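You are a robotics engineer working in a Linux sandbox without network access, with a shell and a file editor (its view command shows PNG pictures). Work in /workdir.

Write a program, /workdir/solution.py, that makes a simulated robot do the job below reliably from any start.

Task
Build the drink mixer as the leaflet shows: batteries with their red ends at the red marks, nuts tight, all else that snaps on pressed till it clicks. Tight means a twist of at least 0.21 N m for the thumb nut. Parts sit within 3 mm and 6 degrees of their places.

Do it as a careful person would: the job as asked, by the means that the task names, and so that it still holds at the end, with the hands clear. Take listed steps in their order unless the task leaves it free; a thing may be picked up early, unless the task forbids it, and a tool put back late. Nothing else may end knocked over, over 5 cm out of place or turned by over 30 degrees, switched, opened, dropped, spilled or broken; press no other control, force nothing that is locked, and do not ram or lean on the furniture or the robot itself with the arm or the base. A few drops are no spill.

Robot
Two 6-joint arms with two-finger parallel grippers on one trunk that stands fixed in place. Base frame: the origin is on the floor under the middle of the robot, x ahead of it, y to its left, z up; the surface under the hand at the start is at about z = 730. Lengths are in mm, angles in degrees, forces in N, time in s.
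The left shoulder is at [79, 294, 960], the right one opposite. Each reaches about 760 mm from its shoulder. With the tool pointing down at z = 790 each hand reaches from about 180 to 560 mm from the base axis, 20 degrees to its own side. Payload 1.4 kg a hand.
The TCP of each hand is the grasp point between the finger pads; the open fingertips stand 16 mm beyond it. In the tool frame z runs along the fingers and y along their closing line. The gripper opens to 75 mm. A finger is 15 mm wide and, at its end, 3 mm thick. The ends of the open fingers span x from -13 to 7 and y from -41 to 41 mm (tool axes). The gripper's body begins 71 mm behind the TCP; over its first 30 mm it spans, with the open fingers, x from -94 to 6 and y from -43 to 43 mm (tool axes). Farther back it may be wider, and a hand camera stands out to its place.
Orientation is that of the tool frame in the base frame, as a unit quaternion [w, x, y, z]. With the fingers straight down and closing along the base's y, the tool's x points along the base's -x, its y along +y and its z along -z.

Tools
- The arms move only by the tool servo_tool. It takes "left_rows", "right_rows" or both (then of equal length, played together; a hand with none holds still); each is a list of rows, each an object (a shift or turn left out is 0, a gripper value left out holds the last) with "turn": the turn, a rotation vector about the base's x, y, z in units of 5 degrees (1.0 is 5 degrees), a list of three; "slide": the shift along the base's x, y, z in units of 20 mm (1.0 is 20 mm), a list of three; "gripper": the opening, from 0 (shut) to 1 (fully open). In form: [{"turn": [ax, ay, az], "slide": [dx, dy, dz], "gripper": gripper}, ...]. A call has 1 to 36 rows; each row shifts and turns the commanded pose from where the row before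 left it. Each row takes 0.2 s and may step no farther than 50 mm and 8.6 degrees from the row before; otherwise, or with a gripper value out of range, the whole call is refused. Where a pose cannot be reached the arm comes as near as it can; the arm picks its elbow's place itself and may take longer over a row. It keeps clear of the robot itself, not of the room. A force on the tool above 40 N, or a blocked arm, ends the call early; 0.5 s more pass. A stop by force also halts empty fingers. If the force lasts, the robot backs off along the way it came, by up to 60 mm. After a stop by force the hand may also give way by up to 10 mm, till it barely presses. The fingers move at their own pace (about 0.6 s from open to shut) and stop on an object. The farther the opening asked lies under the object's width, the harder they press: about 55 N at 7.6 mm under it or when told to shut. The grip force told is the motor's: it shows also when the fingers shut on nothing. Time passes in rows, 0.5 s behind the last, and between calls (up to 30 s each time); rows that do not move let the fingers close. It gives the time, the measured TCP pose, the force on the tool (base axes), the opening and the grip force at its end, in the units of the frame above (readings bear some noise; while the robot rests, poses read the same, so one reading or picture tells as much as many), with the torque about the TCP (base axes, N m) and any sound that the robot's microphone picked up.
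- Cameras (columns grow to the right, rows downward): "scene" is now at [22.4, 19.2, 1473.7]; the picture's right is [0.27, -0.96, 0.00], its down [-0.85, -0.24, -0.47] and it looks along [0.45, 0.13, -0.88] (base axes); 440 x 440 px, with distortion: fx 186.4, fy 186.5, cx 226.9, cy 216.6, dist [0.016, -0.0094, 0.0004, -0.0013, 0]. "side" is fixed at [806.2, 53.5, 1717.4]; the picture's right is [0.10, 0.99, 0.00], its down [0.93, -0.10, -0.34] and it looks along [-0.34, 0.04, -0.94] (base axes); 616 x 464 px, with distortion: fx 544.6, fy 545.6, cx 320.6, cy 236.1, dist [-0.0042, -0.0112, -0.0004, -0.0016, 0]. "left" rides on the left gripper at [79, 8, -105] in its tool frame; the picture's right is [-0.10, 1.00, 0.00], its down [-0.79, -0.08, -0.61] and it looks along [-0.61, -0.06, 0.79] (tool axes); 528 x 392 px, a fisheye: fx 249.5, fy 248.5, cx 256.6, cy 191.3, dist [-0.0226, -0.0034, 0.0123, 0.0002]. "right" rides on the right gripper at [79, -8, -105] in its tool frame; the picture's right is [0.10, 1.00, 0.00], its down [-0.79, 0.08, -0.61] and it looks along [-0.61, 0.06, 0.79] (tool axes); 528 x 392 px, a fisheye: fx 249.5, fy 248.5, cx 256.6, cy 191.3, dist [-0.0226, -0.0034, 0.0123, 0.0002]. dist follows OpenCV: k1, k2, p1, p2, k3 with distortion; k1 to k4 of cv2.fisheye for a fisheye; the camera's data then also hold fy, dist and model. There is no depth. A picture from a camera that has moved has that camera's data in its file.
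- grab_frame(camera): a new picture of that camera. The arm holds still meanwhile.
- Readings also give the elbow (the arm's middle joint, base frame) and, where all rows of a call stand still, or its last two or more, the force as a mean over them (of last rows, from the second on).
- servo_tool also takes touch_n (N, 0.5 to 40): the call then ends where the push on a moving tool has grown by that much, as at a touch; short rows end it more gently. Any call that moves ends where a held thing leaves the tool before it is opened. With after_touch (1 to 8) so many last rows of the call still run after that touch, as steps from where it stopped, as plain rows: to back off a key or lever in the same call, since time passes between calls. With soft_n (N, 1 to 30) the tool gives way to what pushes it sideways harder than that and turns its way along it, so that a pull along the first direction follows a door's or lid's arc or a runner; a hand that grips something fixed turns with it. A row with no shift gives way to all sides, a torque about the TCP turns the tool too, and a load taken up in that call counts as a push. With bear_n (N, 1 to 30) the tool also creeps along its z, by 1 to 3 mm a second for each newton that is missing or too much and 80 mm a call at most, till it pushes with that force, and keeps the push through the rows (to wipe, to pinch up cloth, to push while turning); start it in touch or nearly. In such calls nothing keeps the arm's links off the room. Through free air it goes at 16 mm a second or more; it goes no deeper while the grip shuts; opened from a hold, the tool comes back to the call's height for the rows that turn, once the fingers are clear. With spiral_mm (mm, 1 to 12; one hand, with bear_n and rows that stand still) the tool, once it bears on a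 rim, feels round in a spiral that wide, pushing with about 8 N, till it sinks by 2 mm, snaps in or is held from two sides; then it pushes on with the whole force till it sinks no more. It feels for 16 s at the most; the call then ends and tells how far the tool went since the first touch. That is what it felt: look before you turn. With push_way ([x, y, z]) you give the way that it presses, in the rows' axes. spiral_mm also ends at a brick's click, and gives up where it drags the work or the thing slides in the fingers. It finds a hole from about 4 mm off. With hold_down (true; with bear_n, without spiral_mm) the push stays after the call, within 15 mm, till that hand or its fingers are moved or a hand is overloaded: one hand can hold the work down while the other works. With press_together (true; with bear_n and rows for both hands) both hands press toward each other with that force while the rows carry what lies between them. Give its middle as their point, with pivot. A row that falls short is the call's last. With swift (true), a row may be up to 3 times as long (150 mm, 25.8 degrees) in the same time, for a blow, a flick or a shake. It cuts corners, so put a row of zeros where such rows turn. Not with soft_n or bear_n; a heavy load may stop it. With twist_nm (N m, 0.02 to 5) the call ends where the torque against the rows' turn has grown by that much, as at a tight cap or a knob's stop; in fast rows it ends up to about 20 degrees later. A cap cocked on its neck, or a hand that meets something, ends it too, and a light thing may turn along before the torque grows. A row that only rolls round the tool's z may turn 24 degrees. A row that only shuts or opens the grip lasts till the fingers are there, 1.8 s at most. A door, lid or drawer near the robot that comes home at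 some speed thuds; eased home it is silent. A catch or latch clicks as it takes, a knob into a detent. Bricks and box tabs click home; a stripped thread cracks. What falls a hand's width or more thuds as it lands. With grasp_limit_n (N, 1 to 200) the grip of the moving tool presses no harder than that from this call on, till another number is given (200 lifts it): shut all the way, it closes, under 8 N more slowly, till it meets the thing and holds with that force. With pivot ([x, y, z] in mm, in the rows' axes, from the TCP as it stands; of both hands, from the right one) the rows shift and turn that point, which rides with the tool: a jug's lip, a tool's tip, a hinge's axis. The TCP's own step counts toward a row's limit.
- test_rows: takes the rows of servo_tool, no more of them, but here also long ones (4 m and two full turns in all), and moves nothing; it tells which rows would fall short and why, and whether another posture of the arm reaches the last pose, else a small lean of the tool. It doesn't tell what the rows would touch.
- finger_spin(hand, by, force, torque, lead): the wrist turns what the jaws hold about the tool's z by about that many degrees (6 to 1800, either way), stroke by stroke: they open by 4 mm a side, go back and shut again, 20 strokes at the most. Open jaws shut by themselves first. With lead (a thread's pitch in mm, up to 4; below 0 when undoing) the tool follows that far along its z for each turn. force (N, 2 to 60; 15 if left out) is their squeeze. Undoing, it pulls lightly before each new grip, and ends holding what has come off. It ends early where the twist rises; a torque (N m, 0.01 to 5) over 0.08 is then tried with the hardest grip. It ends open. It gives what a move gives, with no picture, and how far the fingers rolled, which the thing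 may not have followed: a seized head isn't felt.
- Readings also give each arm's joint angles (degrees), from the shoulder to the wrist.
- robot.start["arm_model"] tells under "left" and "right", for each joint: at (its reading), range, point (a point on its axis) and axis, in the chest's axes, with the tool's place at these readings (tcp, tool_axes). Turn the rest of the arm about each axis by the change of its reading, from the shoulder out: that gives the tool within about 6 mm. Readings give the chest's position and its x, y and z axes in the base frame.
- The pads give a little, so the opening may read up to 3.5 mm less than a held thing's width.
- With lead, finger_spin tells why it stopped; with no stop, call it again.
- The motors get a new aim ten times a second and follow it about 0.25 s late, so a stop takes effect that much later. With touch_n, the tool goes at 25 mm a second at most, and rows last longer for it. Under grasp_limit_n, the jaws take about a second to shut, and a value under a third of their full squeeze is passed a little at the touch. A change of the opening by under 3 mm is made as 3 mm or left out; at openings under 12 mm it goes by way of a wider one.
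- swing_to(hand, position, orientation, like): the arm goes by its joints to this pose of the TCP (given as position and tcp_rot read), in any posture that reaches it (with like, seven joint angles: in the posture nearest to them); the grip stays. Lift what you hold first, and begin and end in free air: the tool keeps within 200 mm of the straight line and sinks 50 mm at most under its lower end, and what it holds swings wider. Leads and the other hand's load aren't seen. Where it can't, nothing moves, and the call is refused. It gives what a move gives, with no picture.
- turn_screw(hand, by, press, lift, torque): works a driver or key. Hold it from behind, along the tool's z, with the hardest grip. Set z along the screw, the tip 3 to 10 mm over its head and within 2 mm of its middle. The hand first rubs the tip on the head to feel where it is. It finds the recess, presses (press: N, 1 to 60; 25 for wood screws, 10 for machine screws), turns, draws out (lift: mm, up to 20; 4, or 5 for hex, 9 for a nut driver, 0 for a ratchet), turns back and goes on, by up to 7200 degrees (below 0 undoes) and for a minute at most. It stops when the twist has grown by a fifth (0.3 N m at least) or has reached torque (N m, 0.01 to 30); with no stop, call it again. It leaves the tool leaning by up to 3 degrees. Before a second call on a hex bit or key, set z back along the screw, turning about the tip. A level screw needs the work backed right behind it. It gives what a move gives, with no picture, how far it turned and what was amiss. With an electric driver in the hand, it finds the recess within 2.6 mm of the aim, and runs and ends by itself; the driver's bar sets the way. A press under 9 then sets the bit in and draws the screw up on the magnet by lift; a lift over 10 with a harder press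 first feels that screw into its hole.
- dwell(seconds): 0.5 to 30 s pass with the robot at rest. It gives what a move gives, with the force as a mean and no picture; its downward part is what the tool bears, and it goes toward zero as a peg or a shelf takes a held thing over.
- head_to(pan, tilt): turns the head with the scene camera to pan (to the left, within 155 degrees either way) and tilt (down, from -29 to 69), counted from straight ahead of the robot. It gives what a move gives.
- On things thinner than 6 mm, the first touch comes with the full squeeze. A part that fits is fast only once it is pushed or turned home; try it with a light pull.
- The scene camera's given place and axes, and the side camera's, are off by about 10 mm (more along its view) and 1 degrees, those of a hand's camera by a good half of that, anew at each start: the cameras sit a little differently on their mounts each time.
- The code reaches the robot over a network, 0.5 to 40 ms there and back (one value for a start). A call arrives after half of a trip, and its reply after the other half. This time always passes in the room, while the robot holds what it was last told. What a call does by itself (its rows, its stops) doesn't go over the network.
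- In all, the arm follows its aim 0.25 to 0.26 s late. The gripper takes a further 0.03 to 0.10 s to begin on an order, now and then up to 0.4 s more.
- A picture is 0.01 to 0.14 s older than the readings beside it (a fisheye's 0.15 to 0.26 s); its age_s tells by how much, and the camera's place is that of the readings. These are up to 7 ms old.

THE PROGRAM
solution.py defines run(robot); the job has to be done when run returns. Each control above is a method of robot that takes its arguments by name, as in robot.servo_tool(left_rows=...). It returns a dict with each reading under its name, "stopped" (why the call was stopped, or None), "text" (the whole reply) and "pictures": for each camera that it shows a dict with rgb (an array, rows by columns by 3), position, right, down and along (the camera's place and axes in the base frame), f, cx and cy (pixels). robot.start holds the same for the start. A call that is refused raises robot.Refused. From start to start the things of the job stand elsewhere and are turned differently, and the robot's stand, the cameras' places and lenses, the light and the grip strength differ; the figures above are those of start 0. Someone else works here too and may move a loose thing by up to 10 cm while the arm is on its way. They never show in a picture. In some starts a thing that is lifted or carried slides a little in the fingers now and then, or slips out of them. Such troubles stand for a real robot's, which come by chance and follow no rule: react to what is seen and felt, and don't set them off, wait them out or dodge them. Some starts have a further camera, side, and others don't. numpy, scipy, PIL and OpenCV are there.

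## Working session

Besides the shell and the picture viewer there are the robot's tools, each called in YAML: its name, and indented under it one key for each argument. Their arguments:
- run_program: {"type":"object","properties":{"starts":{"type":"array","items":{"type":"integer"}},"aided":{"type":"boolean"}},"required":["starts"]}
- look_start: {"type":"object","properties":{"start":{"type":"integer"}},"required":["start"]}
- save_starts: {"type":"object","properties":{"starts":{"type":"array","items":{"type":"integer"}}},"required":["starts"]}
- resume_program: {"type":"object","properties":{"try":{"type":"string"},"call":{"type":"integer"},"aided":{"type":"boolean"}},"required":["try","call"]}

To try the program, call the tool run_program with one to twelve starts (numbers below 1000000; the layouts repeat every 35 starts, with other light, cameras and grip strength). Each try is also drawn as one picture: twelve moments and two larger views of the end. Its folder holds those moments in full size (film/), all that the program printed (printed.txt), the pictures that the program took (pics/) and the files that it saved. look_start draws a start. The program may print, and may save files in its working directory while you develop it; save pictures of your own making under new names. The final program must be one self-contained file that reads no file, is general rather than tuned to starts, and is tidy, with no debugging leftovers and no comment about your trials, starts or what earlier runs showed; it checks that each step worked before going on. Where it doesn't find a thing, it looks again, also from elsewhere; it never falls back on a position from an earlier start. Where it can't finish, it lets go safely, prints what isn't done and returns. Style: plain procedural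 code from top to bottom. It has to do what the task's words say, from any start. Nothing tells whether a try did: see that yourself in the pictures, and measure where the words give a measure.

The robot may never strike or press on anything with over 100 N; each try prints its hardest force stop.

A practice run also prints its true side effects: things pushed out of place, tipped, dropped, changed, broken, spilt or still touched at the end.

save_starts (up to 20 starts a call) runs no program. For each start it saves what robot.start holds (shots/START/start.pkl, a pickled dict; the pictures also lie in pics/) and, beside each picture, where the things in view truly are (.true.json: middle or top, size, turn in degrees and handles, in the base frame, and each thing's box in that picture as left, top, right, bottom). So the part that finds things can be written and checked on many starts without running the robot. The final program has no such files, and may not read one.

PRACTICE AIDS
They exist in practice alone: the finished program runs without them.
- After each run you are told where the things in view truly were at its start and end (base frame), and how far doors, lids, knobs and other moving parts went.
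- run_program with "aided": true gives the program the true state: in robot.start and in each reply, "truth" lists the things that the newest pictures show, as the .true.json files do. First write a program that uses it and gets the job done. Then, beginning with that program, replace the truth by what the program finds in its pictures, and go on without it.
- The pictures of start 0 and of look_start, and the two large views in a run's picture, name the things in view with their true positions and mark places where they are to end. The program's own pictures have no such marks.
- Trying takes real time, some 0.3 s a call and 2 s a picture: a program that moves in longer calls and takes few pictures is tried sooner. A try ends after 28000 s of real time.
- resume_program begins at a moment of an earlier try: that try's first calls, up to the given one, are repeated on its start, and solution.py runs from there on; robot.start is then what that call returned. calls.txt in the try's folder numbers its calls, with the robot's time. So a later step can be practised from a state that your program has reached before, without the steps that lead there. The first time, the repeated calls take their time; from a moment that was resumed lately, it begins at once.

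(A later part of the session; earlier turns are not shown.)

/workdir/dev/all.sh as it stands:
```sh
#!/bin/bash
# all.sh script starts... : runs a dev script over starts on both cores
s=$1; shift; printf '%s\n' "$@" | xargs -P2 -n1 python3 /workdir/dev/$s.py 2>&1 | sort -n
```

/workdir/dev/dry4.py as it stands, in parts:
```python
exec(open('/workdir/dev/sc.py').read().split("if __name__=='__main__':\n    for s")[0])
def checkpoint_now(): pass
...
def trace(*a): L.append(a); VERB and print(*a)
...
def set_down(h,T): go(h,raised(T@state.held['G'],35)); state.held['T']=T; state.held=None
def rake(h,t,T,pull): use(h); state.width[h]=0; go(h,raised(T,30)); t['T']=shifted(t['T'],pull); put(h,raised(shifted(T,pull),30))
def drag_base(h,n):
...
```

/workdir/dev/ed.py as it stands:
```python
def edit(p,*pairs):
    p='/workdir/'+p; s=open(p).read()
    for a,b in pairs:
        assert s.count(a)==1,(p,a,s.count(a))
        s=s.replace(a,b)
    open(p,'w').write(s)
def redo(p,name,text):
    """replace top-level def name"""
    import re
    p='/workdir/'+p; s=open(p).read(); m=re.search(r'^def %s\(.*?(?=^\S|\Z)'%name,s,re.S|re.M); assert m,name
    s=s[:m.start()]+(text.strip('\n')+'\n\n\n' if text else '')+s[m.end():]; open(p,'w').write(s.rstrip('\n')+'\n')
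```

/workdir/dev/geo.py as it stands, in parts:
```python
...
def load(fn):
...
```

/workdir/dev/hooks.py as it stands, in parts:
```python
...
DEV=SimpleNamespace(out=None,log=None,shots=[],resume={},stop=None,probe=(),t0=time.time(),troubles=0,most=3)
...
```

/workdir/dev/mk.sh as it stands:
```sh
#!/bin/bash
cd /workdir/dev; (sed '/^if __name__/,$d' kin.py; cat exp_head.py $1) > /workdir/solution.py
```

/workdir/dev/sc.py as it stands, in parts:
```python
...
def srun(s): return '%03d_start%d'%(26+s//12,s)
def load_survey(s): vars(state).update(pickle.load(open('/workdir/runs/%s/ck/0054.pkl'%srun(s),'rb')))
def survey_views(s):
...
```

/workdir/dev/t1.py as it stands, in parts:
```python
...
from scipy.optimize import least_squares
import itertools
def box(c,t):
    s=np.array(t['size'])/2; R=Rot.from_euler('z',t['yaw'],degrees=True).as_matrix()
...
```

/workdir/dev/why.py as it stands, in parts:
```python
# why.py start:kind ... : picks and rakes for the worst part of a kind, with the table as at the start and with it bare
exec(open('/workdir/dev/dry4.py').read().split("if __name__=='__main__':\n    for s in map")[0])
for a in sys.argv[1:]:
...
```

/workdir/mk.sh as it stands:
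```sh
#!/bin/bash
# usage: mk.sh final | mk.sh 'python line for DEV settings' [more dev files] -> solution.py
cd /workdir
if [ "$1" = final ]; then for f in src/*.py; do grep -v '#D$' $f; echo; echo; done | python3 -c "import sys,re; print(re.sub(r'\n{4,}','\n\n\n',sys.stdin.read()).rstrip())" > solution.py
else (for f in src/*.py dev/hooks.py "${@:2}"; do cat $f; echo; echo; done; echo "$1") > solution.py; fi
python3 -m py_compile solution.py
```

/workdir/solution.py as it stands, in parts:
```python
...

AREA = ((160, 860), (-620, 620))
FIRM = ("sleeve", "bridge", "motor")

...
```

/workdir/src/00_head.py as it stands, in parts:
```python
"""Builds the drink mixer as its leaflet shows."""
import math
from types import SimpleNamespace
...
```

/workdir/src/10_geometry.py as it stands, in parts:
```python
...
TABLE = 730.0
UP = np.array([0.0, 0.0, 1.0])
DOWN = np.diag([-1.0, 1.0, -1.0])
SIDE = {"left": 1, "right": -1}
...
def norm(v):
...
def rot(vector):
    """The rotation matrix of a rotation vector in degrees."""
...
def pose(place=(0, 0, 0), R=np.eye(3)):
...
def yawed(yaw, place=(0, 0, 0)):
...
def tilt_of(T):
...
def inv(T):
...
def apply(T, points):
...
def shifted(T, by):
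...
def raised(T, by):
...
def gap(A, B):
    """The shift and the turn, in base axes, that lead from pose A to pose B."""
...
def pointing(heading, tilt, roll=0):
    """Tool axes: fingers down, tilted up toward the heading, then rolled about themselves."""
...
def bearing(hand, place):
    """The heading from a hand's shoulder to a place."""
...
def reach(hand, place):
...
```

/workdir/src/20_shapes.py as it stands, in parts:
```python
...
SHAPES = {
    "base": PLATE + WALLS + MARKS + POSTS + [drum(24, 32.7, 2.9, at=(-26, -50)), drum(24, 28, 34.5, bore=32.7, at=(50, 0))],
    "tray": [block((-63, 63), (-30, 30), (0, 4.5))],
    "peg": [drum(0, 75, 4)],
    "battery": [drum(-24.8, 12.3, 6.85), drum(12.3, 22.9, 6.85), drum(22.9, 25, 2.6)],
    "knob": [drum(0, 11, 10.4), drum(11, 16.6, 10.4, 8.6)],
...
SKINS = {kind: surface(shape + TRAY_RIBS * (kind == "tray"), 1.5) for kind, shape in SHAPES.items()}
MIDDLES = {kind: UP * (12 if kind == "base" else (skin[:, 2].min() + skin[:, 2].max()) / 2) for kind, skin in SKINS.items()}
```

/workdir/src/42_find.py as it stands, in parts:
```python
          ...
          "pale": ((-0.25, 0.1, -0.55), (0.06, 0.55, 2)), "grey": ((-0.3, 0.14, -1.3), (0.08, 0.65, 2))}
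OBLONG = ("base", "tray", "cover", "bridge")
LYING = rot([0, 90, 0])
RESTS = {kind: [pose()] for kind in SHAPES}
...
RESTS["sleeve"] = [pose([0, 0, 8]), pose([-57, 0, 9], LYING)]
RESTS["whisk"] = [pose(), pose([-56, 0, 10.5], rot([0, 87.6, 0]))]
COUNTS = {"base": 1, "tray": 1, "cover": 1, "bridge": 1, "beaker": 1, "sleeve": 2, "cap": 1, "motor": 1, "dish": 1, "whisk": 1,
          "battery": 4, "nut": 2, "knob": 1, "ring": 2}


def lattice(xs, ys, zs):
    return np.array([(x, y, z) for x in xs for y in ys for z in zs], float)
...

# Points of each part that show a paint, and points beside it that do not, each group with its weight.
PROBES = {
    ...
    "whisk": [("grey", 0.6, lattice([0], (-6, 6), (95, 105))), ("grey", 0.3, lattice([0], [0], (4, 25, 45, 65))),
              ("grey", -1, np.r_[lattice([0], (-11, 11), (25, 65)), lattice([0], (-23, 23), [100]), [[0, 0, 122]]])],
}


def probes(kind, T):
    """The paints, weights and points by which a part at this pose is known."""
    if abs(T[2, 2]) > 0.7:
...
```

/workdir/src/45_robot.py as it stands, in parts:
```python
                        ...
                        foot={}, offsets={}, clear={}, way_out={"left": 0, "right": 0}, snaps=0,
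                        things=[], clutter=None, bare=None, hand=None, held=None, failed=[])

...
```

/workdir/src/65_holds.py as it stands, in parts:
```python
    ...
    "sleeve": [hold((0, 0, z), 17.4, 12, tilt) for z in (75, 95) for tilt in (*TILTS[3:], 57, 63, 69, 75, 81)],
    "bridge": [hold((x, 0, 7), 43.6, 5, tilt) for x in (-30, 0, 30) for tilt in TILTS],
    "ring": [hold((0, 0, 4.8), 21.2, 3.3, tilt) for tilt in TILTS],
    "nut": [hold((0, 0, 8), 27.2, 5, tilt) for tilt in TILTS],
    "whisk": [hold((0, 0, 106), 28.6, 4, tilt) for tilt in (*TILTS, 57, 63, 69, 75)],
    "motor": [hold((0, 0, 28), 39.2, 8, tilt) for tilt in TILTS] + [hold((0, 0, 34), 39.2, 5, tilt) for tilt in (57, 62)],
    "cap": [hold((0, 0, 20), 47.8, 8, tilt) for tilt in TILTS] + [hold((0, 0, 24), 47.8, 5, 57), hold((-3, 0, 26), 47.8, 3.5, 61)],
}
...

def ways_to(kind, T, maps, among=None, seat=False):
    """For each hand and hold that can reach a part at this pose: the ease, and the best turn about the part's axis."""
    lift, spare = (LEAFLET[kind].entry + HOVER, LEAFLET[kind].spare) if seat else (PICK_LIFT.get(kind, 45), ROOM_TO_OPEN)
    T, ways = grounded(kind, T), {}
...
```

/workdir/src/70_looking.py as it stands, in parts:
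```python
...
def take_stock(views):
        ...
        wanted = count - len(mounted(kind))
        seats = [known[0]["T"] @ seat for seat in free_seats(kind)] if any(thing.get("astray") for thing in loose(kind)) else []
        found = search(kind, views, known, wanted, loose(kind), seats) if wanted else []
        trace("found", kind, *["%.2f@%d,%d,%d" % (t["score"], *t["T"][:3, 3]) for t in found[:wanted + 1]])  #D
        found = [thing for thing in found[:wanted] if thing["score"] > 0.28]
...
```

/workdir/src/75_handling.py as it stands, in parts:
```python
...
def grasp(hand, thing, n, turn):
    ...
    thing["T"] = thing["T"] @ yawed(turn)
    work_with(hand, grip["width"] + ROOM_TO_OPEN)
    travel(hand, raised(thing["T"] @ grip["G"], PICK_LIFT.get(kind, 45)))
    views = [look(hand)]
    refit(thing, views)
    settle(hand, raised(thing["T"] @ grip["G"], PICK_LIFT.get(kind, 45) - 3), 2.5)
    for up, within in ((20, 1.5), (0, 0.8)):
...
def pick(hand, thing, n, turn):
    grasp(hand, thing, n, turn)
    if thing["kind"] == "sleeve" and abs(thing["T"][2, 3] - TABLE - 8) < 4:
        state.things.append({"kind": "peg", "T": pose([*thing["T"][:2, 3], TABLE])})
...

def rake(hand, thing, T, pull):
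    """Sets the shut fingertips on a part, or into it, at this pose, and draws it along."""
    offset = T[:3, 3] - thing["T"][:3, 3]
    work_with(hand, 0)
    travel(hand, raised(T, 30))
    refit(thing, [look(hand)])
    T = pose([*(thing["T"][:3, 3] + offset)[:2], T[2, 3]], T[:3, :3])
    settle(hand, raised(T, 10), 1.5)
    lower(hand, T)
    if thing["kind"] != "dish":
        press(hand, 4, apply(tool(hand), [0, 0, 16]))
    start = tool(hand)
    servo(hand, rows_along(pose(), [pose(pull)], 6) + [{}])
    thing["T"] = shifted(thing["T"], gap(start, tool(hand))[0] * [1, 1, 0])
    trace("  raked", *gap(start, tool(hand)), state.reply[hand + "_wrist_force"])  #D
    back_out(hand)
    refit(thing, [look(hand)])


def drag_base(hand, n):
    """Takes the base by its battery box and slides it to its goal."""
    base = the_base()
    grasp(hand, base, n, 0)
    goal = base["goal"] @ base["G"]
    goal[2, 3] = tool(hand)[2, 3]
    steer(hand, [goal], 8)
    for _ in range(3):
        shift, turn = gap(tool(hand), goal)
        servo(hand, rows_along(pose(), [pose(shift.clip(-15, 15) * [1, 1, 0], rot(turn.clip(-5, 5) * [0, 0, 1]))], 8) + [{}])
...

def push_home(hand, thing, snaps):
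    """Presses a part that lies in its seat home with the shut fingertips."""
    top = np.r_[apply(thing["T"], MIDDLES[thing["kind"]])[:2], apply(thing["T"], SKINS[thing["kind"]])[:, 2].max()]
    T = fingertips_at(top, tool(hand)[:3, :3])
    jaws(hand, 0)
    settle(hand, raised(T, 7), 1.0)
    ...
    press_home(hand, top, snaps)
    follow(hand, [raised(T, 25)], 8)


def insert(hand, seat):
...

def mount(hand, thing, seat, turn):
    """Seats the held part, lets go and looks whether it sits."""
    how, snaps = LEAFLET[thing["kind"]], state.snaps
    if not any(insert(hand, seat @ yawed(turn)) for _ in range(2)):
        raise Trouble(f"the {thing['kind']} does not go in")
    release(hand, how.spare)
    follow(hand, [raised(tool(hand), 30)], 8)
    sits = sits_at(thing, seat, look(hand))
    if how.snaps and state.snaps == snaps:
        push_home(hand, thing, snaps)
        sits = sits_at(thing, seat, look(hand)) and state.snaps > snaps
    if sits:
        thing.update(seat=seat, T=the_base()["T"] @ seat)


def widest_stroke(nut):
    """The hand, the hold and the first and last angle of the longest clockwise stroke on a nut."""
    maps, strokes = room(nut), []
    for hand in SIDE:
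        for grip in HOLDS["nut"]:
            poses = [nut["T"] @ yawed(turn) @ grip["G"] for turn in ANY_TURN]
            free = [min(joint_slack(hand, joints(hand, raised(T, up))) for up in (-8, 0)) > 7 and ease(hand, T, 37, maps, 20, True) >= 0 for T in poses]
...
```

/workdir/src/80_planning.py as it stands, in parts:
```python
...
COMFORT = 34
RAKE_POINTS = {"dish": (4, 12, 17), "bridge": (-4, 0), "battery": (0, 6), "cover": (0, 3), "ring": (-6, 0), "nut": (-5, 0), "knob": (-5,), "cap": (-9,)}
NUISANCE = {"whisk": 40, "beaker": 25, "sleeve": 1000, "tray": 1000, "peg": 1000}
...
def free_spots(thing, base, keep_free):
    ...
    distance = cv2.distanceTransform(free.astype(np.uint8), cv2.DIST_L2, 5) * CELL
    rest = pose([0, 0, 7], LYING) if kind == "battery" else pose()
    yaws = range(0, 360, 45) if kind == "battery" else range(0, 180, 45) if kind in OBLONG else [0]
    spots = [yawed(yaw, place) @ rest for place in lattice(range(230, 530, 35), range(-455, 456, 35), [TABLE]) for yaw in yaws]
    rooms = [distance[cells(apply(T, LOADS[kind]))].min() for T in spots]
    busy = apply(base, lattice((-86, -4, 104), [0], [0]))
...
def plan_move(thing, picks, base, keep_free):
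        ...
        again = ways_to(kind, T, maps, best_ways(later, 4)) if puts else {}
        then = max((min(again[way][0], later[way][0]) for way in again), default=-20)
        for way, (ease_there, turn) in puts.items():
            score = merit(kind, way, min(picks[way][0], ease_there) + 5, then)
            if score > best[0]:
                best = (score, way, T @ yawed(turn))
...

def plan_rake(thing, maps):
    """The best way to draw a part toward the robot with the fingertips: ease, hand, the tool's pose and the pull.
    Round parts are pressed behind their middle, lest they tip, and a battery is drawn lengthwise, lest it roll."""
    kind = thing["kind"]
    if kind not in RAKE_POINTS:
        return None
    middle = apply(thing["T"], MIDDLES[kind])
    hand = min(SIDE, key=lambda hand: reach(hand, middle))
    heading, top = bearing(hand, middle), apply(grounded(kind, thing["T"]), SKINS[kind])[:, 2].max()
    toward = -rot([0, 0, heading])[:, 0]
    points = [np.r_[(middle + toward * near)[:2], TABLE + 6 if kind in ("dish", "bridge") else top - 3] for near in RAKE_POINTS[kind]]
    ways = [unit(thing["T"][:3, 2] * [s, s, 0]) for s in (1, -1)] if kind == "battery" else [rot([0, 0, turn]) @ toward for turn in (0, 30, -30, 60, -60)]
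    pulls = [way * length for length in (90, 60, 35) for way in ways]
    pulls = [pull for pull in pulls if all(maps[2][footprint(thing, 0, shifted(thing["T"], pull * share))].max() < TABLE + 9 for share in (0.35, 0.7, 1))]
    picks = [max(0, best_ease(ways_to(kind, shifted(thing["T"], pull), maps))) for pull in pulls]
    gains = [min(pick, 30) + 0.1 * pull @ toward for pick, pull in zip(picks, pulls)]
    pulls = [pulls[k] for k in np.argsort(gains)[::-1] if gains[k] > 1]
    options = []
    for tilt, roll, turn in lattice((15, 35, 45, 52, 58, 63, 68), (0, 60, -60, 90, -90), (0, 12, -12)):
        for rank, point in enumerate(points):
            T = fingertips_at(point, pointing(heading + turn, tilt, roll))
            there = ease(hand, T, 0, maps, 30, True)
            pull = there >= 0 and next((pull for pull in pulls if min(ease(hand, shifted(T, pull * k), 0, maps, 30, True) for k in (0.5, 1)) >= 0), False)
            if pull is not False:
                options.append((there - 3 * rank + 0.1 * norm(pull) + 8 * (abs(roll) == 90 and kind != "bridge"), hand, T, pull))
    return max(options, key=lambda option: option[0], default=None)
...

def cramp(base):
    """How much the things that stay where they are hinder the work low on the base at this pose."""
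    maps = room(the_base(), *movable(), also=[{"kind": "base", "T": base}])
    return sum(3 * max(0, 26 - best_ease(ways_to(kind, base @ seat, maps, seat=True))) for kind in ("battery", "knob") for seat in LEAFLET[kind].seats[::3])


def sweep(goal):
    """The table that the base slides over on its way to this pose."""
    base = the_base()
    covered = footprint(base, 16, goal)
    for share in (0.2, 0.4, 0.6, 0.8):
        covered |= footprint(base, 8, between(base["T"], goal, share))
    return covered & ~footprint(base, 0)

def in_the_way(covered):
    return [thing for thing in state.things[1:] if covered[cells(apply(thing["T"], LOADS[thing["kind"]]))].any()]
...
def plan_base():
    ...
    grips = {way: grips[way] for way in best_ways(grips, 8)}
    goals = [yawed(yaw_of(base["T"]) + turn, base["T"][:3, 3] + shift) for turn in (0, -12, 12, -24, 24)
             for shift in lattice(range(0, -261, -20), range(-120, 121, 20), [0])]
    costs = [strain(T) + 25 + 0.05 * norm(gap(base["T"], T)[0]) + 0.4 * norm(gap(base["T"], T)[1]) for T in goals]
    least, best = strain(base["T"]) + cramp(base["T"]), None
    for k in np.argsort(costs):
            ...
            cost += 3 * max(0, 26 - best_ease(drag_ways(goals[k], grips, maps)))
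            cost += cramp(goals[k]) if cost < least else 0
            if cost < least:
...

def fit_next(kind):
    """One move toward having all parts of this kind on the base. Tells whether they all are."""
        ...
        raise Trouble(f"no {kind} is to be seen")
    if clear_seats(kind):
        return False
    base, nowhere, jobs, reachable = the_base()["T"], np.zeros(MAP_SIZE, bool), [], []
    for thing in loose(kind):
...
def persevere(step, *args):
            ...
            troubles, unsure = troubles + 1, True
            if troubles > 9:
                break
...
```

```bash
cd /workdir; cat > /tmp/e.py <<'E'
exec(open('/workdir/dev/ed.py').read())
edit('src/45_robot.py',('held=None, failed=[])','held=None, failed=[], handled=set())'))
edit('src/42_find.py',('''RESTS["whisk"] = [pose(), pose([-56, 0, 10.5], rot([0, 87.6, 0]))]
''','''RESTS["whisk"] = [pose(), pose([-56, 0, 10.5], rot([0, 87.6, 0]))]
RESTS["beaker"] = [pose(), pose([-45, 0, 26.8], rot([0, 88.7, 0]))]
RESTS["motor"] = [pose(), pose([-20, 0, 20], LYING)]
RESTS["cap"] = [pose(), pose([-18, 0, 24.4], LYING)]
RESTS["knob"] = [pose(), pose([-8, 0, 10.6], LYING)]
'''),
('''OBLONG = (''','''AREA = ((160, 860), (-620, 620))
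OBLONG = ('''),
('''# Points of each part that show''','''def roller(paint, radius, length):
    along = np.linspace(0.15, 0.85, 4) * length
    beside = np.r_[lattice([0], (-radius - 9, radius + 9), along), lattice([0], (-radius / 2, radius / 2), (-9, length + 9))]
    return [(paint, 1, lattice([-0.8 * radius], (-radius / 3, radius / 3), along)), (paint, -1, beside)]


# Points of each part that show'''),
('''[[0, 0, 122]]])],
}''','''[[0, 0, 122]]])],
    "beaker": roller("grey", 27, 90),
    "motor": roller("grey", 20, 40),
    "cap": roller("red", 24, 36),
    "knob": roller("red", 10, 17),
}'''))
redo('src/42_find.py','search','''
def guesses(kind, views, known, count):
    """Likely poses of a part, batch by batch: on the table each way it can rest, then, if it may have been dropped, on the base."""
    for rest in RESTS[kind]:
        poses = likely_places(kind, rest, views, AREA, count)
        in_tray = [any(overlaps(kind, raised(T, -4), other) for other in known if other["kind"] == "tray") for T in poses]
        yield [raised(T, 4 * inside) for T, inside in zip(poses, in_tray)]
    for rest in RESTS[kind] if kind in state.handled and known else []:
        base = known[0]["T"]
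        for level in (24, 36) if kind == "battery" else (24,):
            poses = likely_places(kind, raised(rest, level), views, base[:2, 3, None] + [-150, 150], count)
            yield [T for T in poses if (np.abs(apply(inv(base) @ T, MIDDLES[kind])[:2]) < [130, 72]).all()]


def judged(kind, T, views, known):
    """A guess fitted to the pictures, with a score from 0 to 1."""
    middle = apply(T, MIDDLES[kind])
    others = shapes_near(known, middle)
    seeing = nearest_views(views, pose(middle), others, 8) or nearest_views(views, pose(middle), [], 8)
    others += [(SHAPES[part["kind"]], T @ part["seat"]) for part in mounted() if kind == "base"]
    if not seeing:
        return {"kind": kind, "T": T, "score": 0}
    T = slide_onto(SHAPES[kind], T, seeing[:4], 4, others)
    T, match = fit(SHAPES[kind], T, seeing, leeway(kind), others, pose(apply(T, MIDDLES[kind])))
    return {"kind": kind, "T": T, "score": match * np.clip(paint_match(kind, T, seeing, others) / 0.7, 0, 1)}


def search(kind, views, known, wanted, earlier, seats):
    """Candidates for a kind of part, best first; those near where such a part was before count a little more."""
    found = []
    for batch in itertools.chain([earlier + seats], guesses(kind, views, known, wanted + 7)):
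        for T in batch:
            if any(T is seat for seat in seats) or not any(overlaps(kind, T, other) for other in known):
                found.append(judged(kind, T, views, known))
                found[-1]["score"] += 0.07 * any(norm(T[:2, 3] - before[:2, 3]) < 130 for before in earlier)
        found.sort(key=lambda thing: -thing["score"])
        found = [thing for n, thing in enumerate(found) if not any(overlaps(kind, thing["T"], other) for other in found[:n])]
        if sum(thing["score"] > 0.45 for thing in found) >= wanted:
            break
    return found
''')
edit('src/00_head.py',('import math','import itertools\nimport math'))
edit('src/70_looking.py',('''        seats = [known[0]["T"] @ seat for seat in free_seats(kind)] if any(thing.get("astray") for thing in loose(kind)) else []
        found = search(kind, views, known, wanted, loose(kind), seats) if wanted else []
''','''        seats = [known[0]["T"] @ seat for seat in free_seats(kind)] if kind in state.handled and known else []
        found = search(kind, views, known, wanted, [thing["T"] for thing in loose(kind)], seats) if wanted else []
'''))
edit('src/65_holds.py',('''for x in (-30, 0, 30) for tilt in TILTS],
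''','''for x in (-30, 0, 30) for tilt in TILTS]
              + [hold((x, 0, 9), 56.5, 3.5, tilt, 90, seats=False) for x in (-39.5, 39.5) for tilt in TILTS[4:]],
'''),
('''for tilt in (*TILTS, 57, 63, 69, 75)],
''','''for tilt in (*TILTS, 57, 63, 69, 75)]
             + [hold((-7.5, 0, 100.7), 20, 4, 0, heading, LYING.T, False) for heading in (90, -90)],
'''),
('''def ways_to(kind, T, maps, among=None, seat=False):''','''def lift_at(kind, T):
    """How far straight up a part is taken from this pose to be free, also of a guide that it sits on."""
    seats = [the_base()["T"] @ seat for seat in LEAFLET[kind].seats] if kind in LEAFLET else []
    guides = [seat[2, 3] + LEAFLET[kind].entry + HOVER - T[2, 3] for seat in seats if norm(gap(seat, T)[0][:2]) < 9 and T[2, 3] > seat[2, 3] - 9]
    return max([PICK_LIFT.get(kind, 45)] + guides)


def ways_to(kind, T, maps, among=None, seat=False):'''),
('(PICK_LIFT.get(kind, 45), ROOM_TO_OPEN)','(lift_at(kind, T), ROOM_TO_OPEN)'))
edit('src/75_handling.py',('''    work_with(hand, grip["width"] + ROOM_TO_OPEN)
    travel(hand, raised(thing["T"] @ grip["G"], PICK_LIFT.get(kind, 45)))
''','''    lift = lift_at(kind, thing["T"])
    state.handled.add(kind)
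    work_with(hand, grip["width"] + ROOM_TO_OPEN)
    travel(hand, raised(thing["T"] @ grip["G"], lift))
'''),('PICK_LIFT.get(kind, 45) - 3','lift - 3'),
('''    if thing["kind"] == "sleeve" and abs(thing["T"][2, 3] - TABLE - 8) < 4:''','''    if thing["kind"] == "sleeve" and abs(thing["T"][2, 3] - TABLE - 8) < 4 and tilt_of(thing["T"]) < 10:'''))
redo('src/75_handling.py','rake','''
def rake(hand, thing, T, pull):
    """Sets the shut fingertips on a part, or into it, at this pose, and draws it along."""
    offset = T[:3, 3] - thing["T"][:3, 3]
    state.handled.add(thing["kind"])
    work_with(hand, 0)
    travel(hand, raised(T, 30))
    refit(thing, [look(hand)])
    T = pose([*(thing["T"][:3, 3] + offset)[:2], T[2, 3]], T[:3, :3])
    settle(hand, raised(T, 12), 1.5)
    lower(hand, T)
    press(hand, 3, apply(tool(hand), [0, 0, 16]))
    start = tool(hand)
    for _ in range(3):
        left = (pull - gap(start, tool(hand))[0]) * [1, 1, 0]
        if norm(left) < 8 or not servo(hand, rows_along(pose(), [pose(left * min(1, 45 / norm(left)))], 6) + [{}]):
            break
    thing["T"] = drawn(thing, gap(start, tool(hand))[0] * [1, 1, 0])
    trace("  raked", *gap(start, tool(hand)), state.reply[hand + "_wrist_force"])  #D
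    back_out(hand)
    refit(thing, [look(hand)])


def drawn(thing, pull):
    """Where a part ends when the fingertips on it move so far: one that lies on its side rolls half as far."""
    across = np.cross(UP, thing["T"][:3, 2])
    return shifted(thing["T"], pull - across * (across @ pull) / 2)
''')
redo('src/75_handling.py','mount','''
def mount(hand, thing, seat, turn):
    """Seats the held part, lets go and looks whether it sits."""
    snaps = state.snaps
    if not any(insert(hand, seat @ yawed(turn)) for _ in range(2)):
        raise Trouble(f"the {thing['kind']} does not go in")
    release(hand, LEAFLET[thing["kind"]].spare)
    follow(hand, [raised(tool(hand), 30)], 8)
    finish(hand, thing, seat, state.snaps > snaps)


def finish(hand, thing, seat, snapped):
    """Looks whether a part sits; one that has yet to snap is pressed home first."""
    thing["checked"] = True
    sits = sits_at(thing, seat, look(hand))
    if LEAFLET[thing["kind"]].snaps and not snapped:
        snapped = push_home(hand, thing)
        sits = sits_at(thing, seat, look(hand)) and (snapped or state.snaps > sum(LEAFLET[part["kind"]].snaps for part in mounted()))
    if sits:
        thing.update(seat=seat, T=the_base()["T"] @ seat)
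''')
edit('src/75_handling.py',('''def push_home(hand, thing, snaps):
    """Presses a part that lies in its seat home with the shut fingertips."""''','''def push_home(hand, thing):
    """Presses a part that lies in its seat with the shut fingertips. Tells whether it snapped."""'''),
('''    T = fingertips_at(top, tool(hand)[:3, :3])
''','''    T, snaps = fingertips_at(top, tool(hand)[:3, :3]), state.snaps
'''),('''    follow(hand, [raised(T, 25)], 8)
''','''    follow(hand, [raised(T, 25)], 8)
    return state.snaps > snaps
'''))
edit('src/80_planning.py',('''    rest = pose([0, 0, 7], LYING) if kind == "battery" else pose()
    yaws = range(0, 360, 45) if kind == "battery" else range(0, 180, 45) if kind in OBLONG else [0]
    spots = [yawed(yaw, place) @ rest for place in lattice(range(230, 530, 35), range(-455, 456, 35), [TABLE]) for yaw in yaws]
''','''    rests = [yawed(yaw) for yaw in (range(0, 180, 45) if kind in OBLONG else [0]) if kind != "battery"]
    rests += [yawed(yaw) @ RESTS[kind][-1] for yaw in range(0, 360, 45) if tilt_of(thing["T"]) > 45]
    spots = [shifted(rest, place) for place in lattice(range(230, 530, 35), range(-455, 456, 35), [TABLE]) for rest in rests]
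'''),
('''        then = max((min(again[way][0], later[way][0]) for way in again), default=-20)
''','''        then = max((min(again[way][0], later[way][0]) for way in again), default=-20)
        if puts and not again and kind != "battery":
            then += best_ease(ways_to(kind, T, maps, [way for way in later if HOLDS[kind][way[1]]["tilt"] > 40])) / 2
'''),
('''RAKE_POINTS = {"dish": (4, 12, 17), "bridge": (-4, 0), "battery": (0, 6),''','''RAKE_POINTS = {"dish": (4, 12, 17), "bridge": (-4, 0), "battery": (-18, -13),'''),
('''    if clear_seats(kind):
        return False
    base, nowhere''','''    if check_seated(kind) or clear_seats(kind):
        return False
    base, nowhere'''),
('''def fit_next(kind):''','''def check_seated(kind):
    """Takes a close look at a part that was found lying in a seat. Tells whether there was one."""
    for thing, seat in itertools.product(loose(kind), free_seats(kind)):
        off = inv(the_base()["T"] @ seat) @ thing["T"]
        ways = norm(off[:3, 3]) < 10 and tilt_of(off) < 12 and not thing.get("checked") and ways_to(kind, thing["T"], room(thing), seat=True)
        if ways:
            hand, n = max(ways, key=ways.get)
            work_with(hand, HOLDS[kind][n]["width"] + LEAFLET[kind].spare)
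            travel(hand, raised(thing["T"] @ yawed(ways[hand, n][1]) @ HOLDS[kind][n]["G"], 30))
            finish(hand, thing, seat, False)
            return True
    return False


def fit_next(kind):'''),
('for turn in (0, -12, 12, -24, 24)','for turn in (0, -12, 12, -24, 24, -40, 40, -60, 60)'),
('''            if troubles > 9:''','''            if troubles > 12:'''))
redo('src/80_planning.py','plan_rake','''
def plan_rake(thing, maps):
    """The best way to draw a part toward the robot with the fingertips: its merit, the hand, the tool's pose and the pull.
    Round parts are pressed behind their middle, lest they tip; a battery is rolled a short way under a finger's flat side."""
    kind = thing["kind"]
    if kind not in RAKE_POINTS:
        return None
    middle, rolls = apply(thing["T"], MIDDLES[kind]), kind == "battery"
    hand = min(SIDE, key=lambda hand: reach(hand, middle))
    heading, top = bearing(hand, middle), apply(grounded(kind, thing["T"]), SKINS[kind])[:, 2].max()
    toward = -rot([0, 0, heading])[:, 0]
    pulls = [rot([0, 0, turn]) @ toward * length for length in ((40,) if rolls else (90, 60, 35)) for turn in (0, 30, -30, 60, -60)[:5 - 2 * rolls]]
    pulls = [pull for pull in pulls if all(maps[2][footprint(thing, 0, drawn(thing, pull * share))].max() < TABLE + 9 for share in (0.35, 0.7, 1))]
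    gains = [np.clip(best_ease(ways_to(kind, drawn(thing, pull), maps)), 0, 30) + 0.1 * pull @ toward for pull in pulls]
    order, options = np.argsort(gains)[::-1], []
    for tilt, roll, turn in lattice((15, 35, 45, 52, 58, 63, 68)[3 * rolls:], (90, -90, 60, -60, 0)[:5 - 3 * rolls], (0, 12, -12)):
        for rank, near in enumerate(RAKE_POINTS[kind]):
            point = np.r_[(middle + toward * near)[:2], top - (8 if rolls else 6 if kind in ("dish", "bridge") else 3)]
            T = fingertips_at(point, pointing(heading + turn, tilt, roll))
            there = ease(hand, T, 0, maps, 30, True)
            k = next((k for k in order if there >= 0 and min(ease(hand, shifted(T, pulls[k] * share), 0, maps, 30, True) for share in (0.5, 1)) >= 0), None)
            if k is not None:
                options.append((there + gains[k] - 3 * rank + 8 * (abs(roll) == 90 and kind != "bridge"), hand, T, pulls[k]))
    return max(options, key=lambda option: option[0], default=None)
''')
redo('src/80_planning.py','cramp','''
def cramp(base):
    """How much the things that stay where they are hinder the work low on the base at this pose, and how much it shields far parts."""
    maps = room(the_base(), *movable(), also=[{"kind": "base", "T": base}])
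    cost = sum(2 * max(0, 26 - best_ease(ways_to(kind, base @ seat, maps, seat=True))) for kind in ("battery", "knob") for seat in LEAFLET[kind].seats)
    built = [{"kind": kind, "T": base @ seat} for kind in ("bridge", "motor") for seat in LEAFLET[kind].seats]
    maps = room(the_base(), *movable(), also=[{"kind": "base", "T": base}] + built)
    for thing in movable():
        if min(reach(hand, thing["T"][:3, 3]) for hand in SIDE) > 660 and best_ease(ways_to(thing["kind"], thing["T"], maps)) < 14:
            cost += 2 * max(0, 60 - (plan_rake(thing, maps) or [0])[0])
    return cost
''')
edit('dev/dry4.py',("t['T']=shifted(t['T'],pull); put","t['T']=drawn(t,pull); put"))
edit('dev/sc.py',("def load_survey(s): vars(state)","def load_survey(s): state.handled=set(); vars(state)"))
E
python3 /tmp/e.py; dev/all.sh dry4 0 22 27 28 19 13 | cut -c1-220
```

```text
Still running in the background as job /tmp/bash_jobs.1000/0f49993fc24b (pid 9692).
```

```bash
cat /tmp/bash_jobs.1000/0f49993fc24b/stdout /tmp/bash_jobs.1000/0f49993fc24b/stderr
```

```text
0 101s B610>430,3,70 m:nut m:nut m:moto m:whis m:batt m:batt m:knob R:brid m:brid
13 737s B579>459,16,-91 m:cove m:batt m:whis m:batt m:beak R:batt R:batt R:batt m:batt m:brid R:ring m:moto
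19 52s B532>472,98,67 m:ring m:batt m:brid m:cap
22 152s B475>355,90,137 m:brid m:cap m:batt m:batt m:batt
27 82s B535>495,174,-90 m:batt m:batt m:moto R:cap m:cap
28 49s B540>460,13,-91 m:batt m:batt m:knob ('TROUBLE', 'the whisk cannot be reached')
```

```bash
cd /workdir; cat > /tmp/e.py <<'E'
exec(open('/workdir/dev/ed.py').read())
redo('src/80_planning.py','cramp','''
def far_ease(maps):
    """How well the hands get at the far parts."""
    far = [thing for thing in movable() if min(reach(hand, thing["T"][:3, 3]) for hand in SIDE) > 660]
    return sum(60 if best_ease(ways_to(thing["kind"], thing["T"], maps)) >= 14 else min(60, (plan_rake(thing, maps) or [0])[0]) for thing in far)


def cramp(base, unshielded):
    """How much the things that stay where they are hinder the work low on the base at this pose, and how much it shields far parts."""
    there = [{"kind": "base", "T": base}]
    maps = room(the_base(), *movable(), also=there)
    cost = sum(2 * max(0, 26 - best_ease(ways_to(kind, base @ seat, maps, seat=True))) for kind in ("battery", "knob") for seat in LEAFLET[kind].seats)
    there += [{"kind": kind, "T": base @ LEAFLET[kind].seats[0]} for kind in ("bridge", "motor")]
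    return cost + 2 * (unshielded - far_ease(room(the_base(), *movable(), also=there)))
''')
edit('src/80_planning.py',('''    least, best = strain(base["T"]) + cramp(base["T"]), None''','''    unshielded = far_ease(maps)
    least, best = strain(base["T"]) + cramp(base["T"], unshielded), None'''),('cramp(goals[k]) if','cramp(goals[k], unshielded) if'))
E
python3 /tmp/e.py; cat > /tmp/a.py <<'E'
exec(open('/workdir/dev/dry4.py').read().split("if __name__=='__main__':\n    for s in map")[0])
s=28; load_survey(s); state.things,state.clutter,state.bare=pickle.load(open('/tmp/stock%d.pkl'%s,'rb'))
t=loose('whisk')[0]; print(t['T'].round(2)); the_base()['T']=yawed(-91,[460,13,730])
for name,maps in(('bare',room(*state.things)),('base',room(*movable()))):
  for h in SIDE:
    R=[]
    for n,g in enumerate(HOLDS['whisk']):
        for turn in ANY_TURN:
            T=grounded('whisk',t['T'])@yawed(turn)@g['G']; q=joints(h,T); sl=min(joint_slack(h,q),joint_slack(h,joints(h,raised(T,45))))
            if sl>-4:
                c=clearances(h,q,34,maps); R.append((min(c),c,n,int(tilt_of(T@pose(R=DOWN))),int(sl),int(ease(h,T,34,maps,45))))
    print(name,h,sorted(R,reverse=True)[:4])
E
python3 /tmp/a.py
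```

```text
[[  -0.    -1.    -0.2  656.1]
 [   0.    -0.2    1.  -124.5]
 [  -1.    -0.     0.   739.9]
 [   0.     0.     0.     1. ]]
bare left [(-1, (-1, 10), 0, 49, 20, -1), (-1, (-1, 7), 15, 46, -1, -1), (-1, (-1, 7), 13, 37, -3, -1), (-1, (-1, 4), 14, 47, 0, -1)]
bare right [(10, (10, 22), 17, 45, 37, 35), (-1, (-1, 7), 15, 46, 20, -1), (-1, (-1, 4), 14, 47, 2, -1), (np.float64(-1.6616967156492137), (-1, np.float64(-1.6616967156492137)), 15, 60, 38, -1)]
base left [(-1, (-1, 10), 0, 49, 20, -1), (-1, (-1, 7), 13, 37, -3, -1), (-1, (-1, 4), 14, 47, 0, -1), (-1, (-1, 4), 12, 41, -1, -1)]
base right [(7, (10, 7), 17, 45, 37, 27), (-1, (-1, 2), 14, 47, 2, -1), (-1, (-1, -1), 15, 46, 20, -1), (np.float64(-1.6616967156492137), (-1, np.float64(-1.6616967156492137)), 15, 60, 38, -1)]
```

```bash
cd /workdir; cat > /tmp/e.py <<'E'
exec(open('/workdir/dev/ed.py').read())
redo('src/80_planning.py','far_ease','''
def access(thing, maps):
    """How well the hands get at a part, from 0 to 60."""
    return 60 if best_ease(ways_to(thing["kind"], thing["T"], maps)) >= 14 else min(60, (plan_rake(thing, maps) or [0])[0])
''')
redo('src/80_planning.py','cramp','''
def cramp(base, far):
    """How much the things that stay where they are hinder the work low on the base at this pose, and how much the mixer shields far parts."""
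    there = [{"kind": "base", "T": base}]
    maps = room(the_base(), *movable(), also=there)
    cost = sum(2 * max(0, 26 - best_ease(ways_to(kind, base @ seat, maps, seat=True))) for kind in ("battery", "knob") for seat in LEAFLET[kind].seats)
    there += [{"kind": kind, "T": base @ LEAFLET[kind].seats[0]} for kind in ("bridge", "motor")]
    maps, covered = room(the_base(), *movable(), also=there), sweep(base)
    return cost + sum(2 * (unshielded - access(thing, maps)) for thing, unshielded in far if not lies_on(thing, covered))
''')
redo('src/80_planning.py','in_the_way','''
def lies_on(thing, covered):
    return covered[cells(apply(thing["T"], LOADS[thing["kind"]]))].any()


def in_the_way(covered):
    return [thing for thing in state.things[1:] if lies_on(thing, covered)]
''')
edit('src/80_planning.py',('''    unshielded = far_ease(maps)
    least, best = strain(base["T"]) + cramp(base["T"], unshielded), None''','''    far = [(thing, access(thing, maps)) for thing in movable() if min(reach(hand, thing["T"][:3, 3]) for hand in SIDE) > 580]
    least, best = strain(base["T"]) + cramp(base["T"], far), None'''),('cramp(goals[k], unshielded) if','cramp(goals[k], far) if'))
E
python3 /tmp/e.py; timeout 570 dev/all.sh dry4 28 13 1 16 | cut -c1-220
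```

```text
1 77s B516>476,-34,-79 m:batt m:batt m:batt m:batt m:moto
13 86s B579>459,16,-91 m:cove m:batt m:whis m:batt m:beak R:batt R:batt R:batt m:batt m:brid R:ring m:moto
16 88s B603>423,-118,-86 m:batt m:ring m:brid m:batt m:knob m:beak R:dish m:dish m:moto
28 78s B540>420,13,-91 m:cove m:cap m:batt m:batt m:knob m:whis
```

```bash
cd /workdir; cat > dev/x1.py <<'E'
def beam_probe():
    hand='right'
    for tilt,roll in((-20,0),(-35,0),(-50,0)):
        o=[]
        for x in (190,180,170,160,150,135):
            T=fingertips_at(np.array([x,-60,733.]),pointing(0,tilt,roll)); s,t=gap(state.read[hand],T)
            try: r=state.robot.test_rows(right_rows=[row(s,t)]); o.append((x,r['text'][:130].replace('\n',' ')))
            except Exception as e: o.append((x,str(e)[:100]))
        for a in o: trace('BEAM',tilt,*a)
def awkward():
    maps=room(*movable())
    for t in movable():
        k=t['kind']; w=ways_to(k,t['T'],maps)
        if k!='battery': w={a:b for a,b in w.items() if HOLDS[k][a[1]]['seats']}
        if best_ease(w)<14 or (k!='battery' and tilt_of(t['T'])>45) or t['T'][0,3]<200:
            DEV.n[k]=DEV.n.get(k,0)+1
            if DEV.n[k]<7: move_away(t,the_base()['T'],np.zeros(MAP_SIZE,bool)); return False
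    return True
def build():
    DEV.n={}
    if min(t['T'][0,3] for t in movable())<200: beam_probe()
    persevere(place_base); persevere(awkward)
E
./mk.sh "DEV.most=5" dev/x1.py
```

```text
(no output)
```

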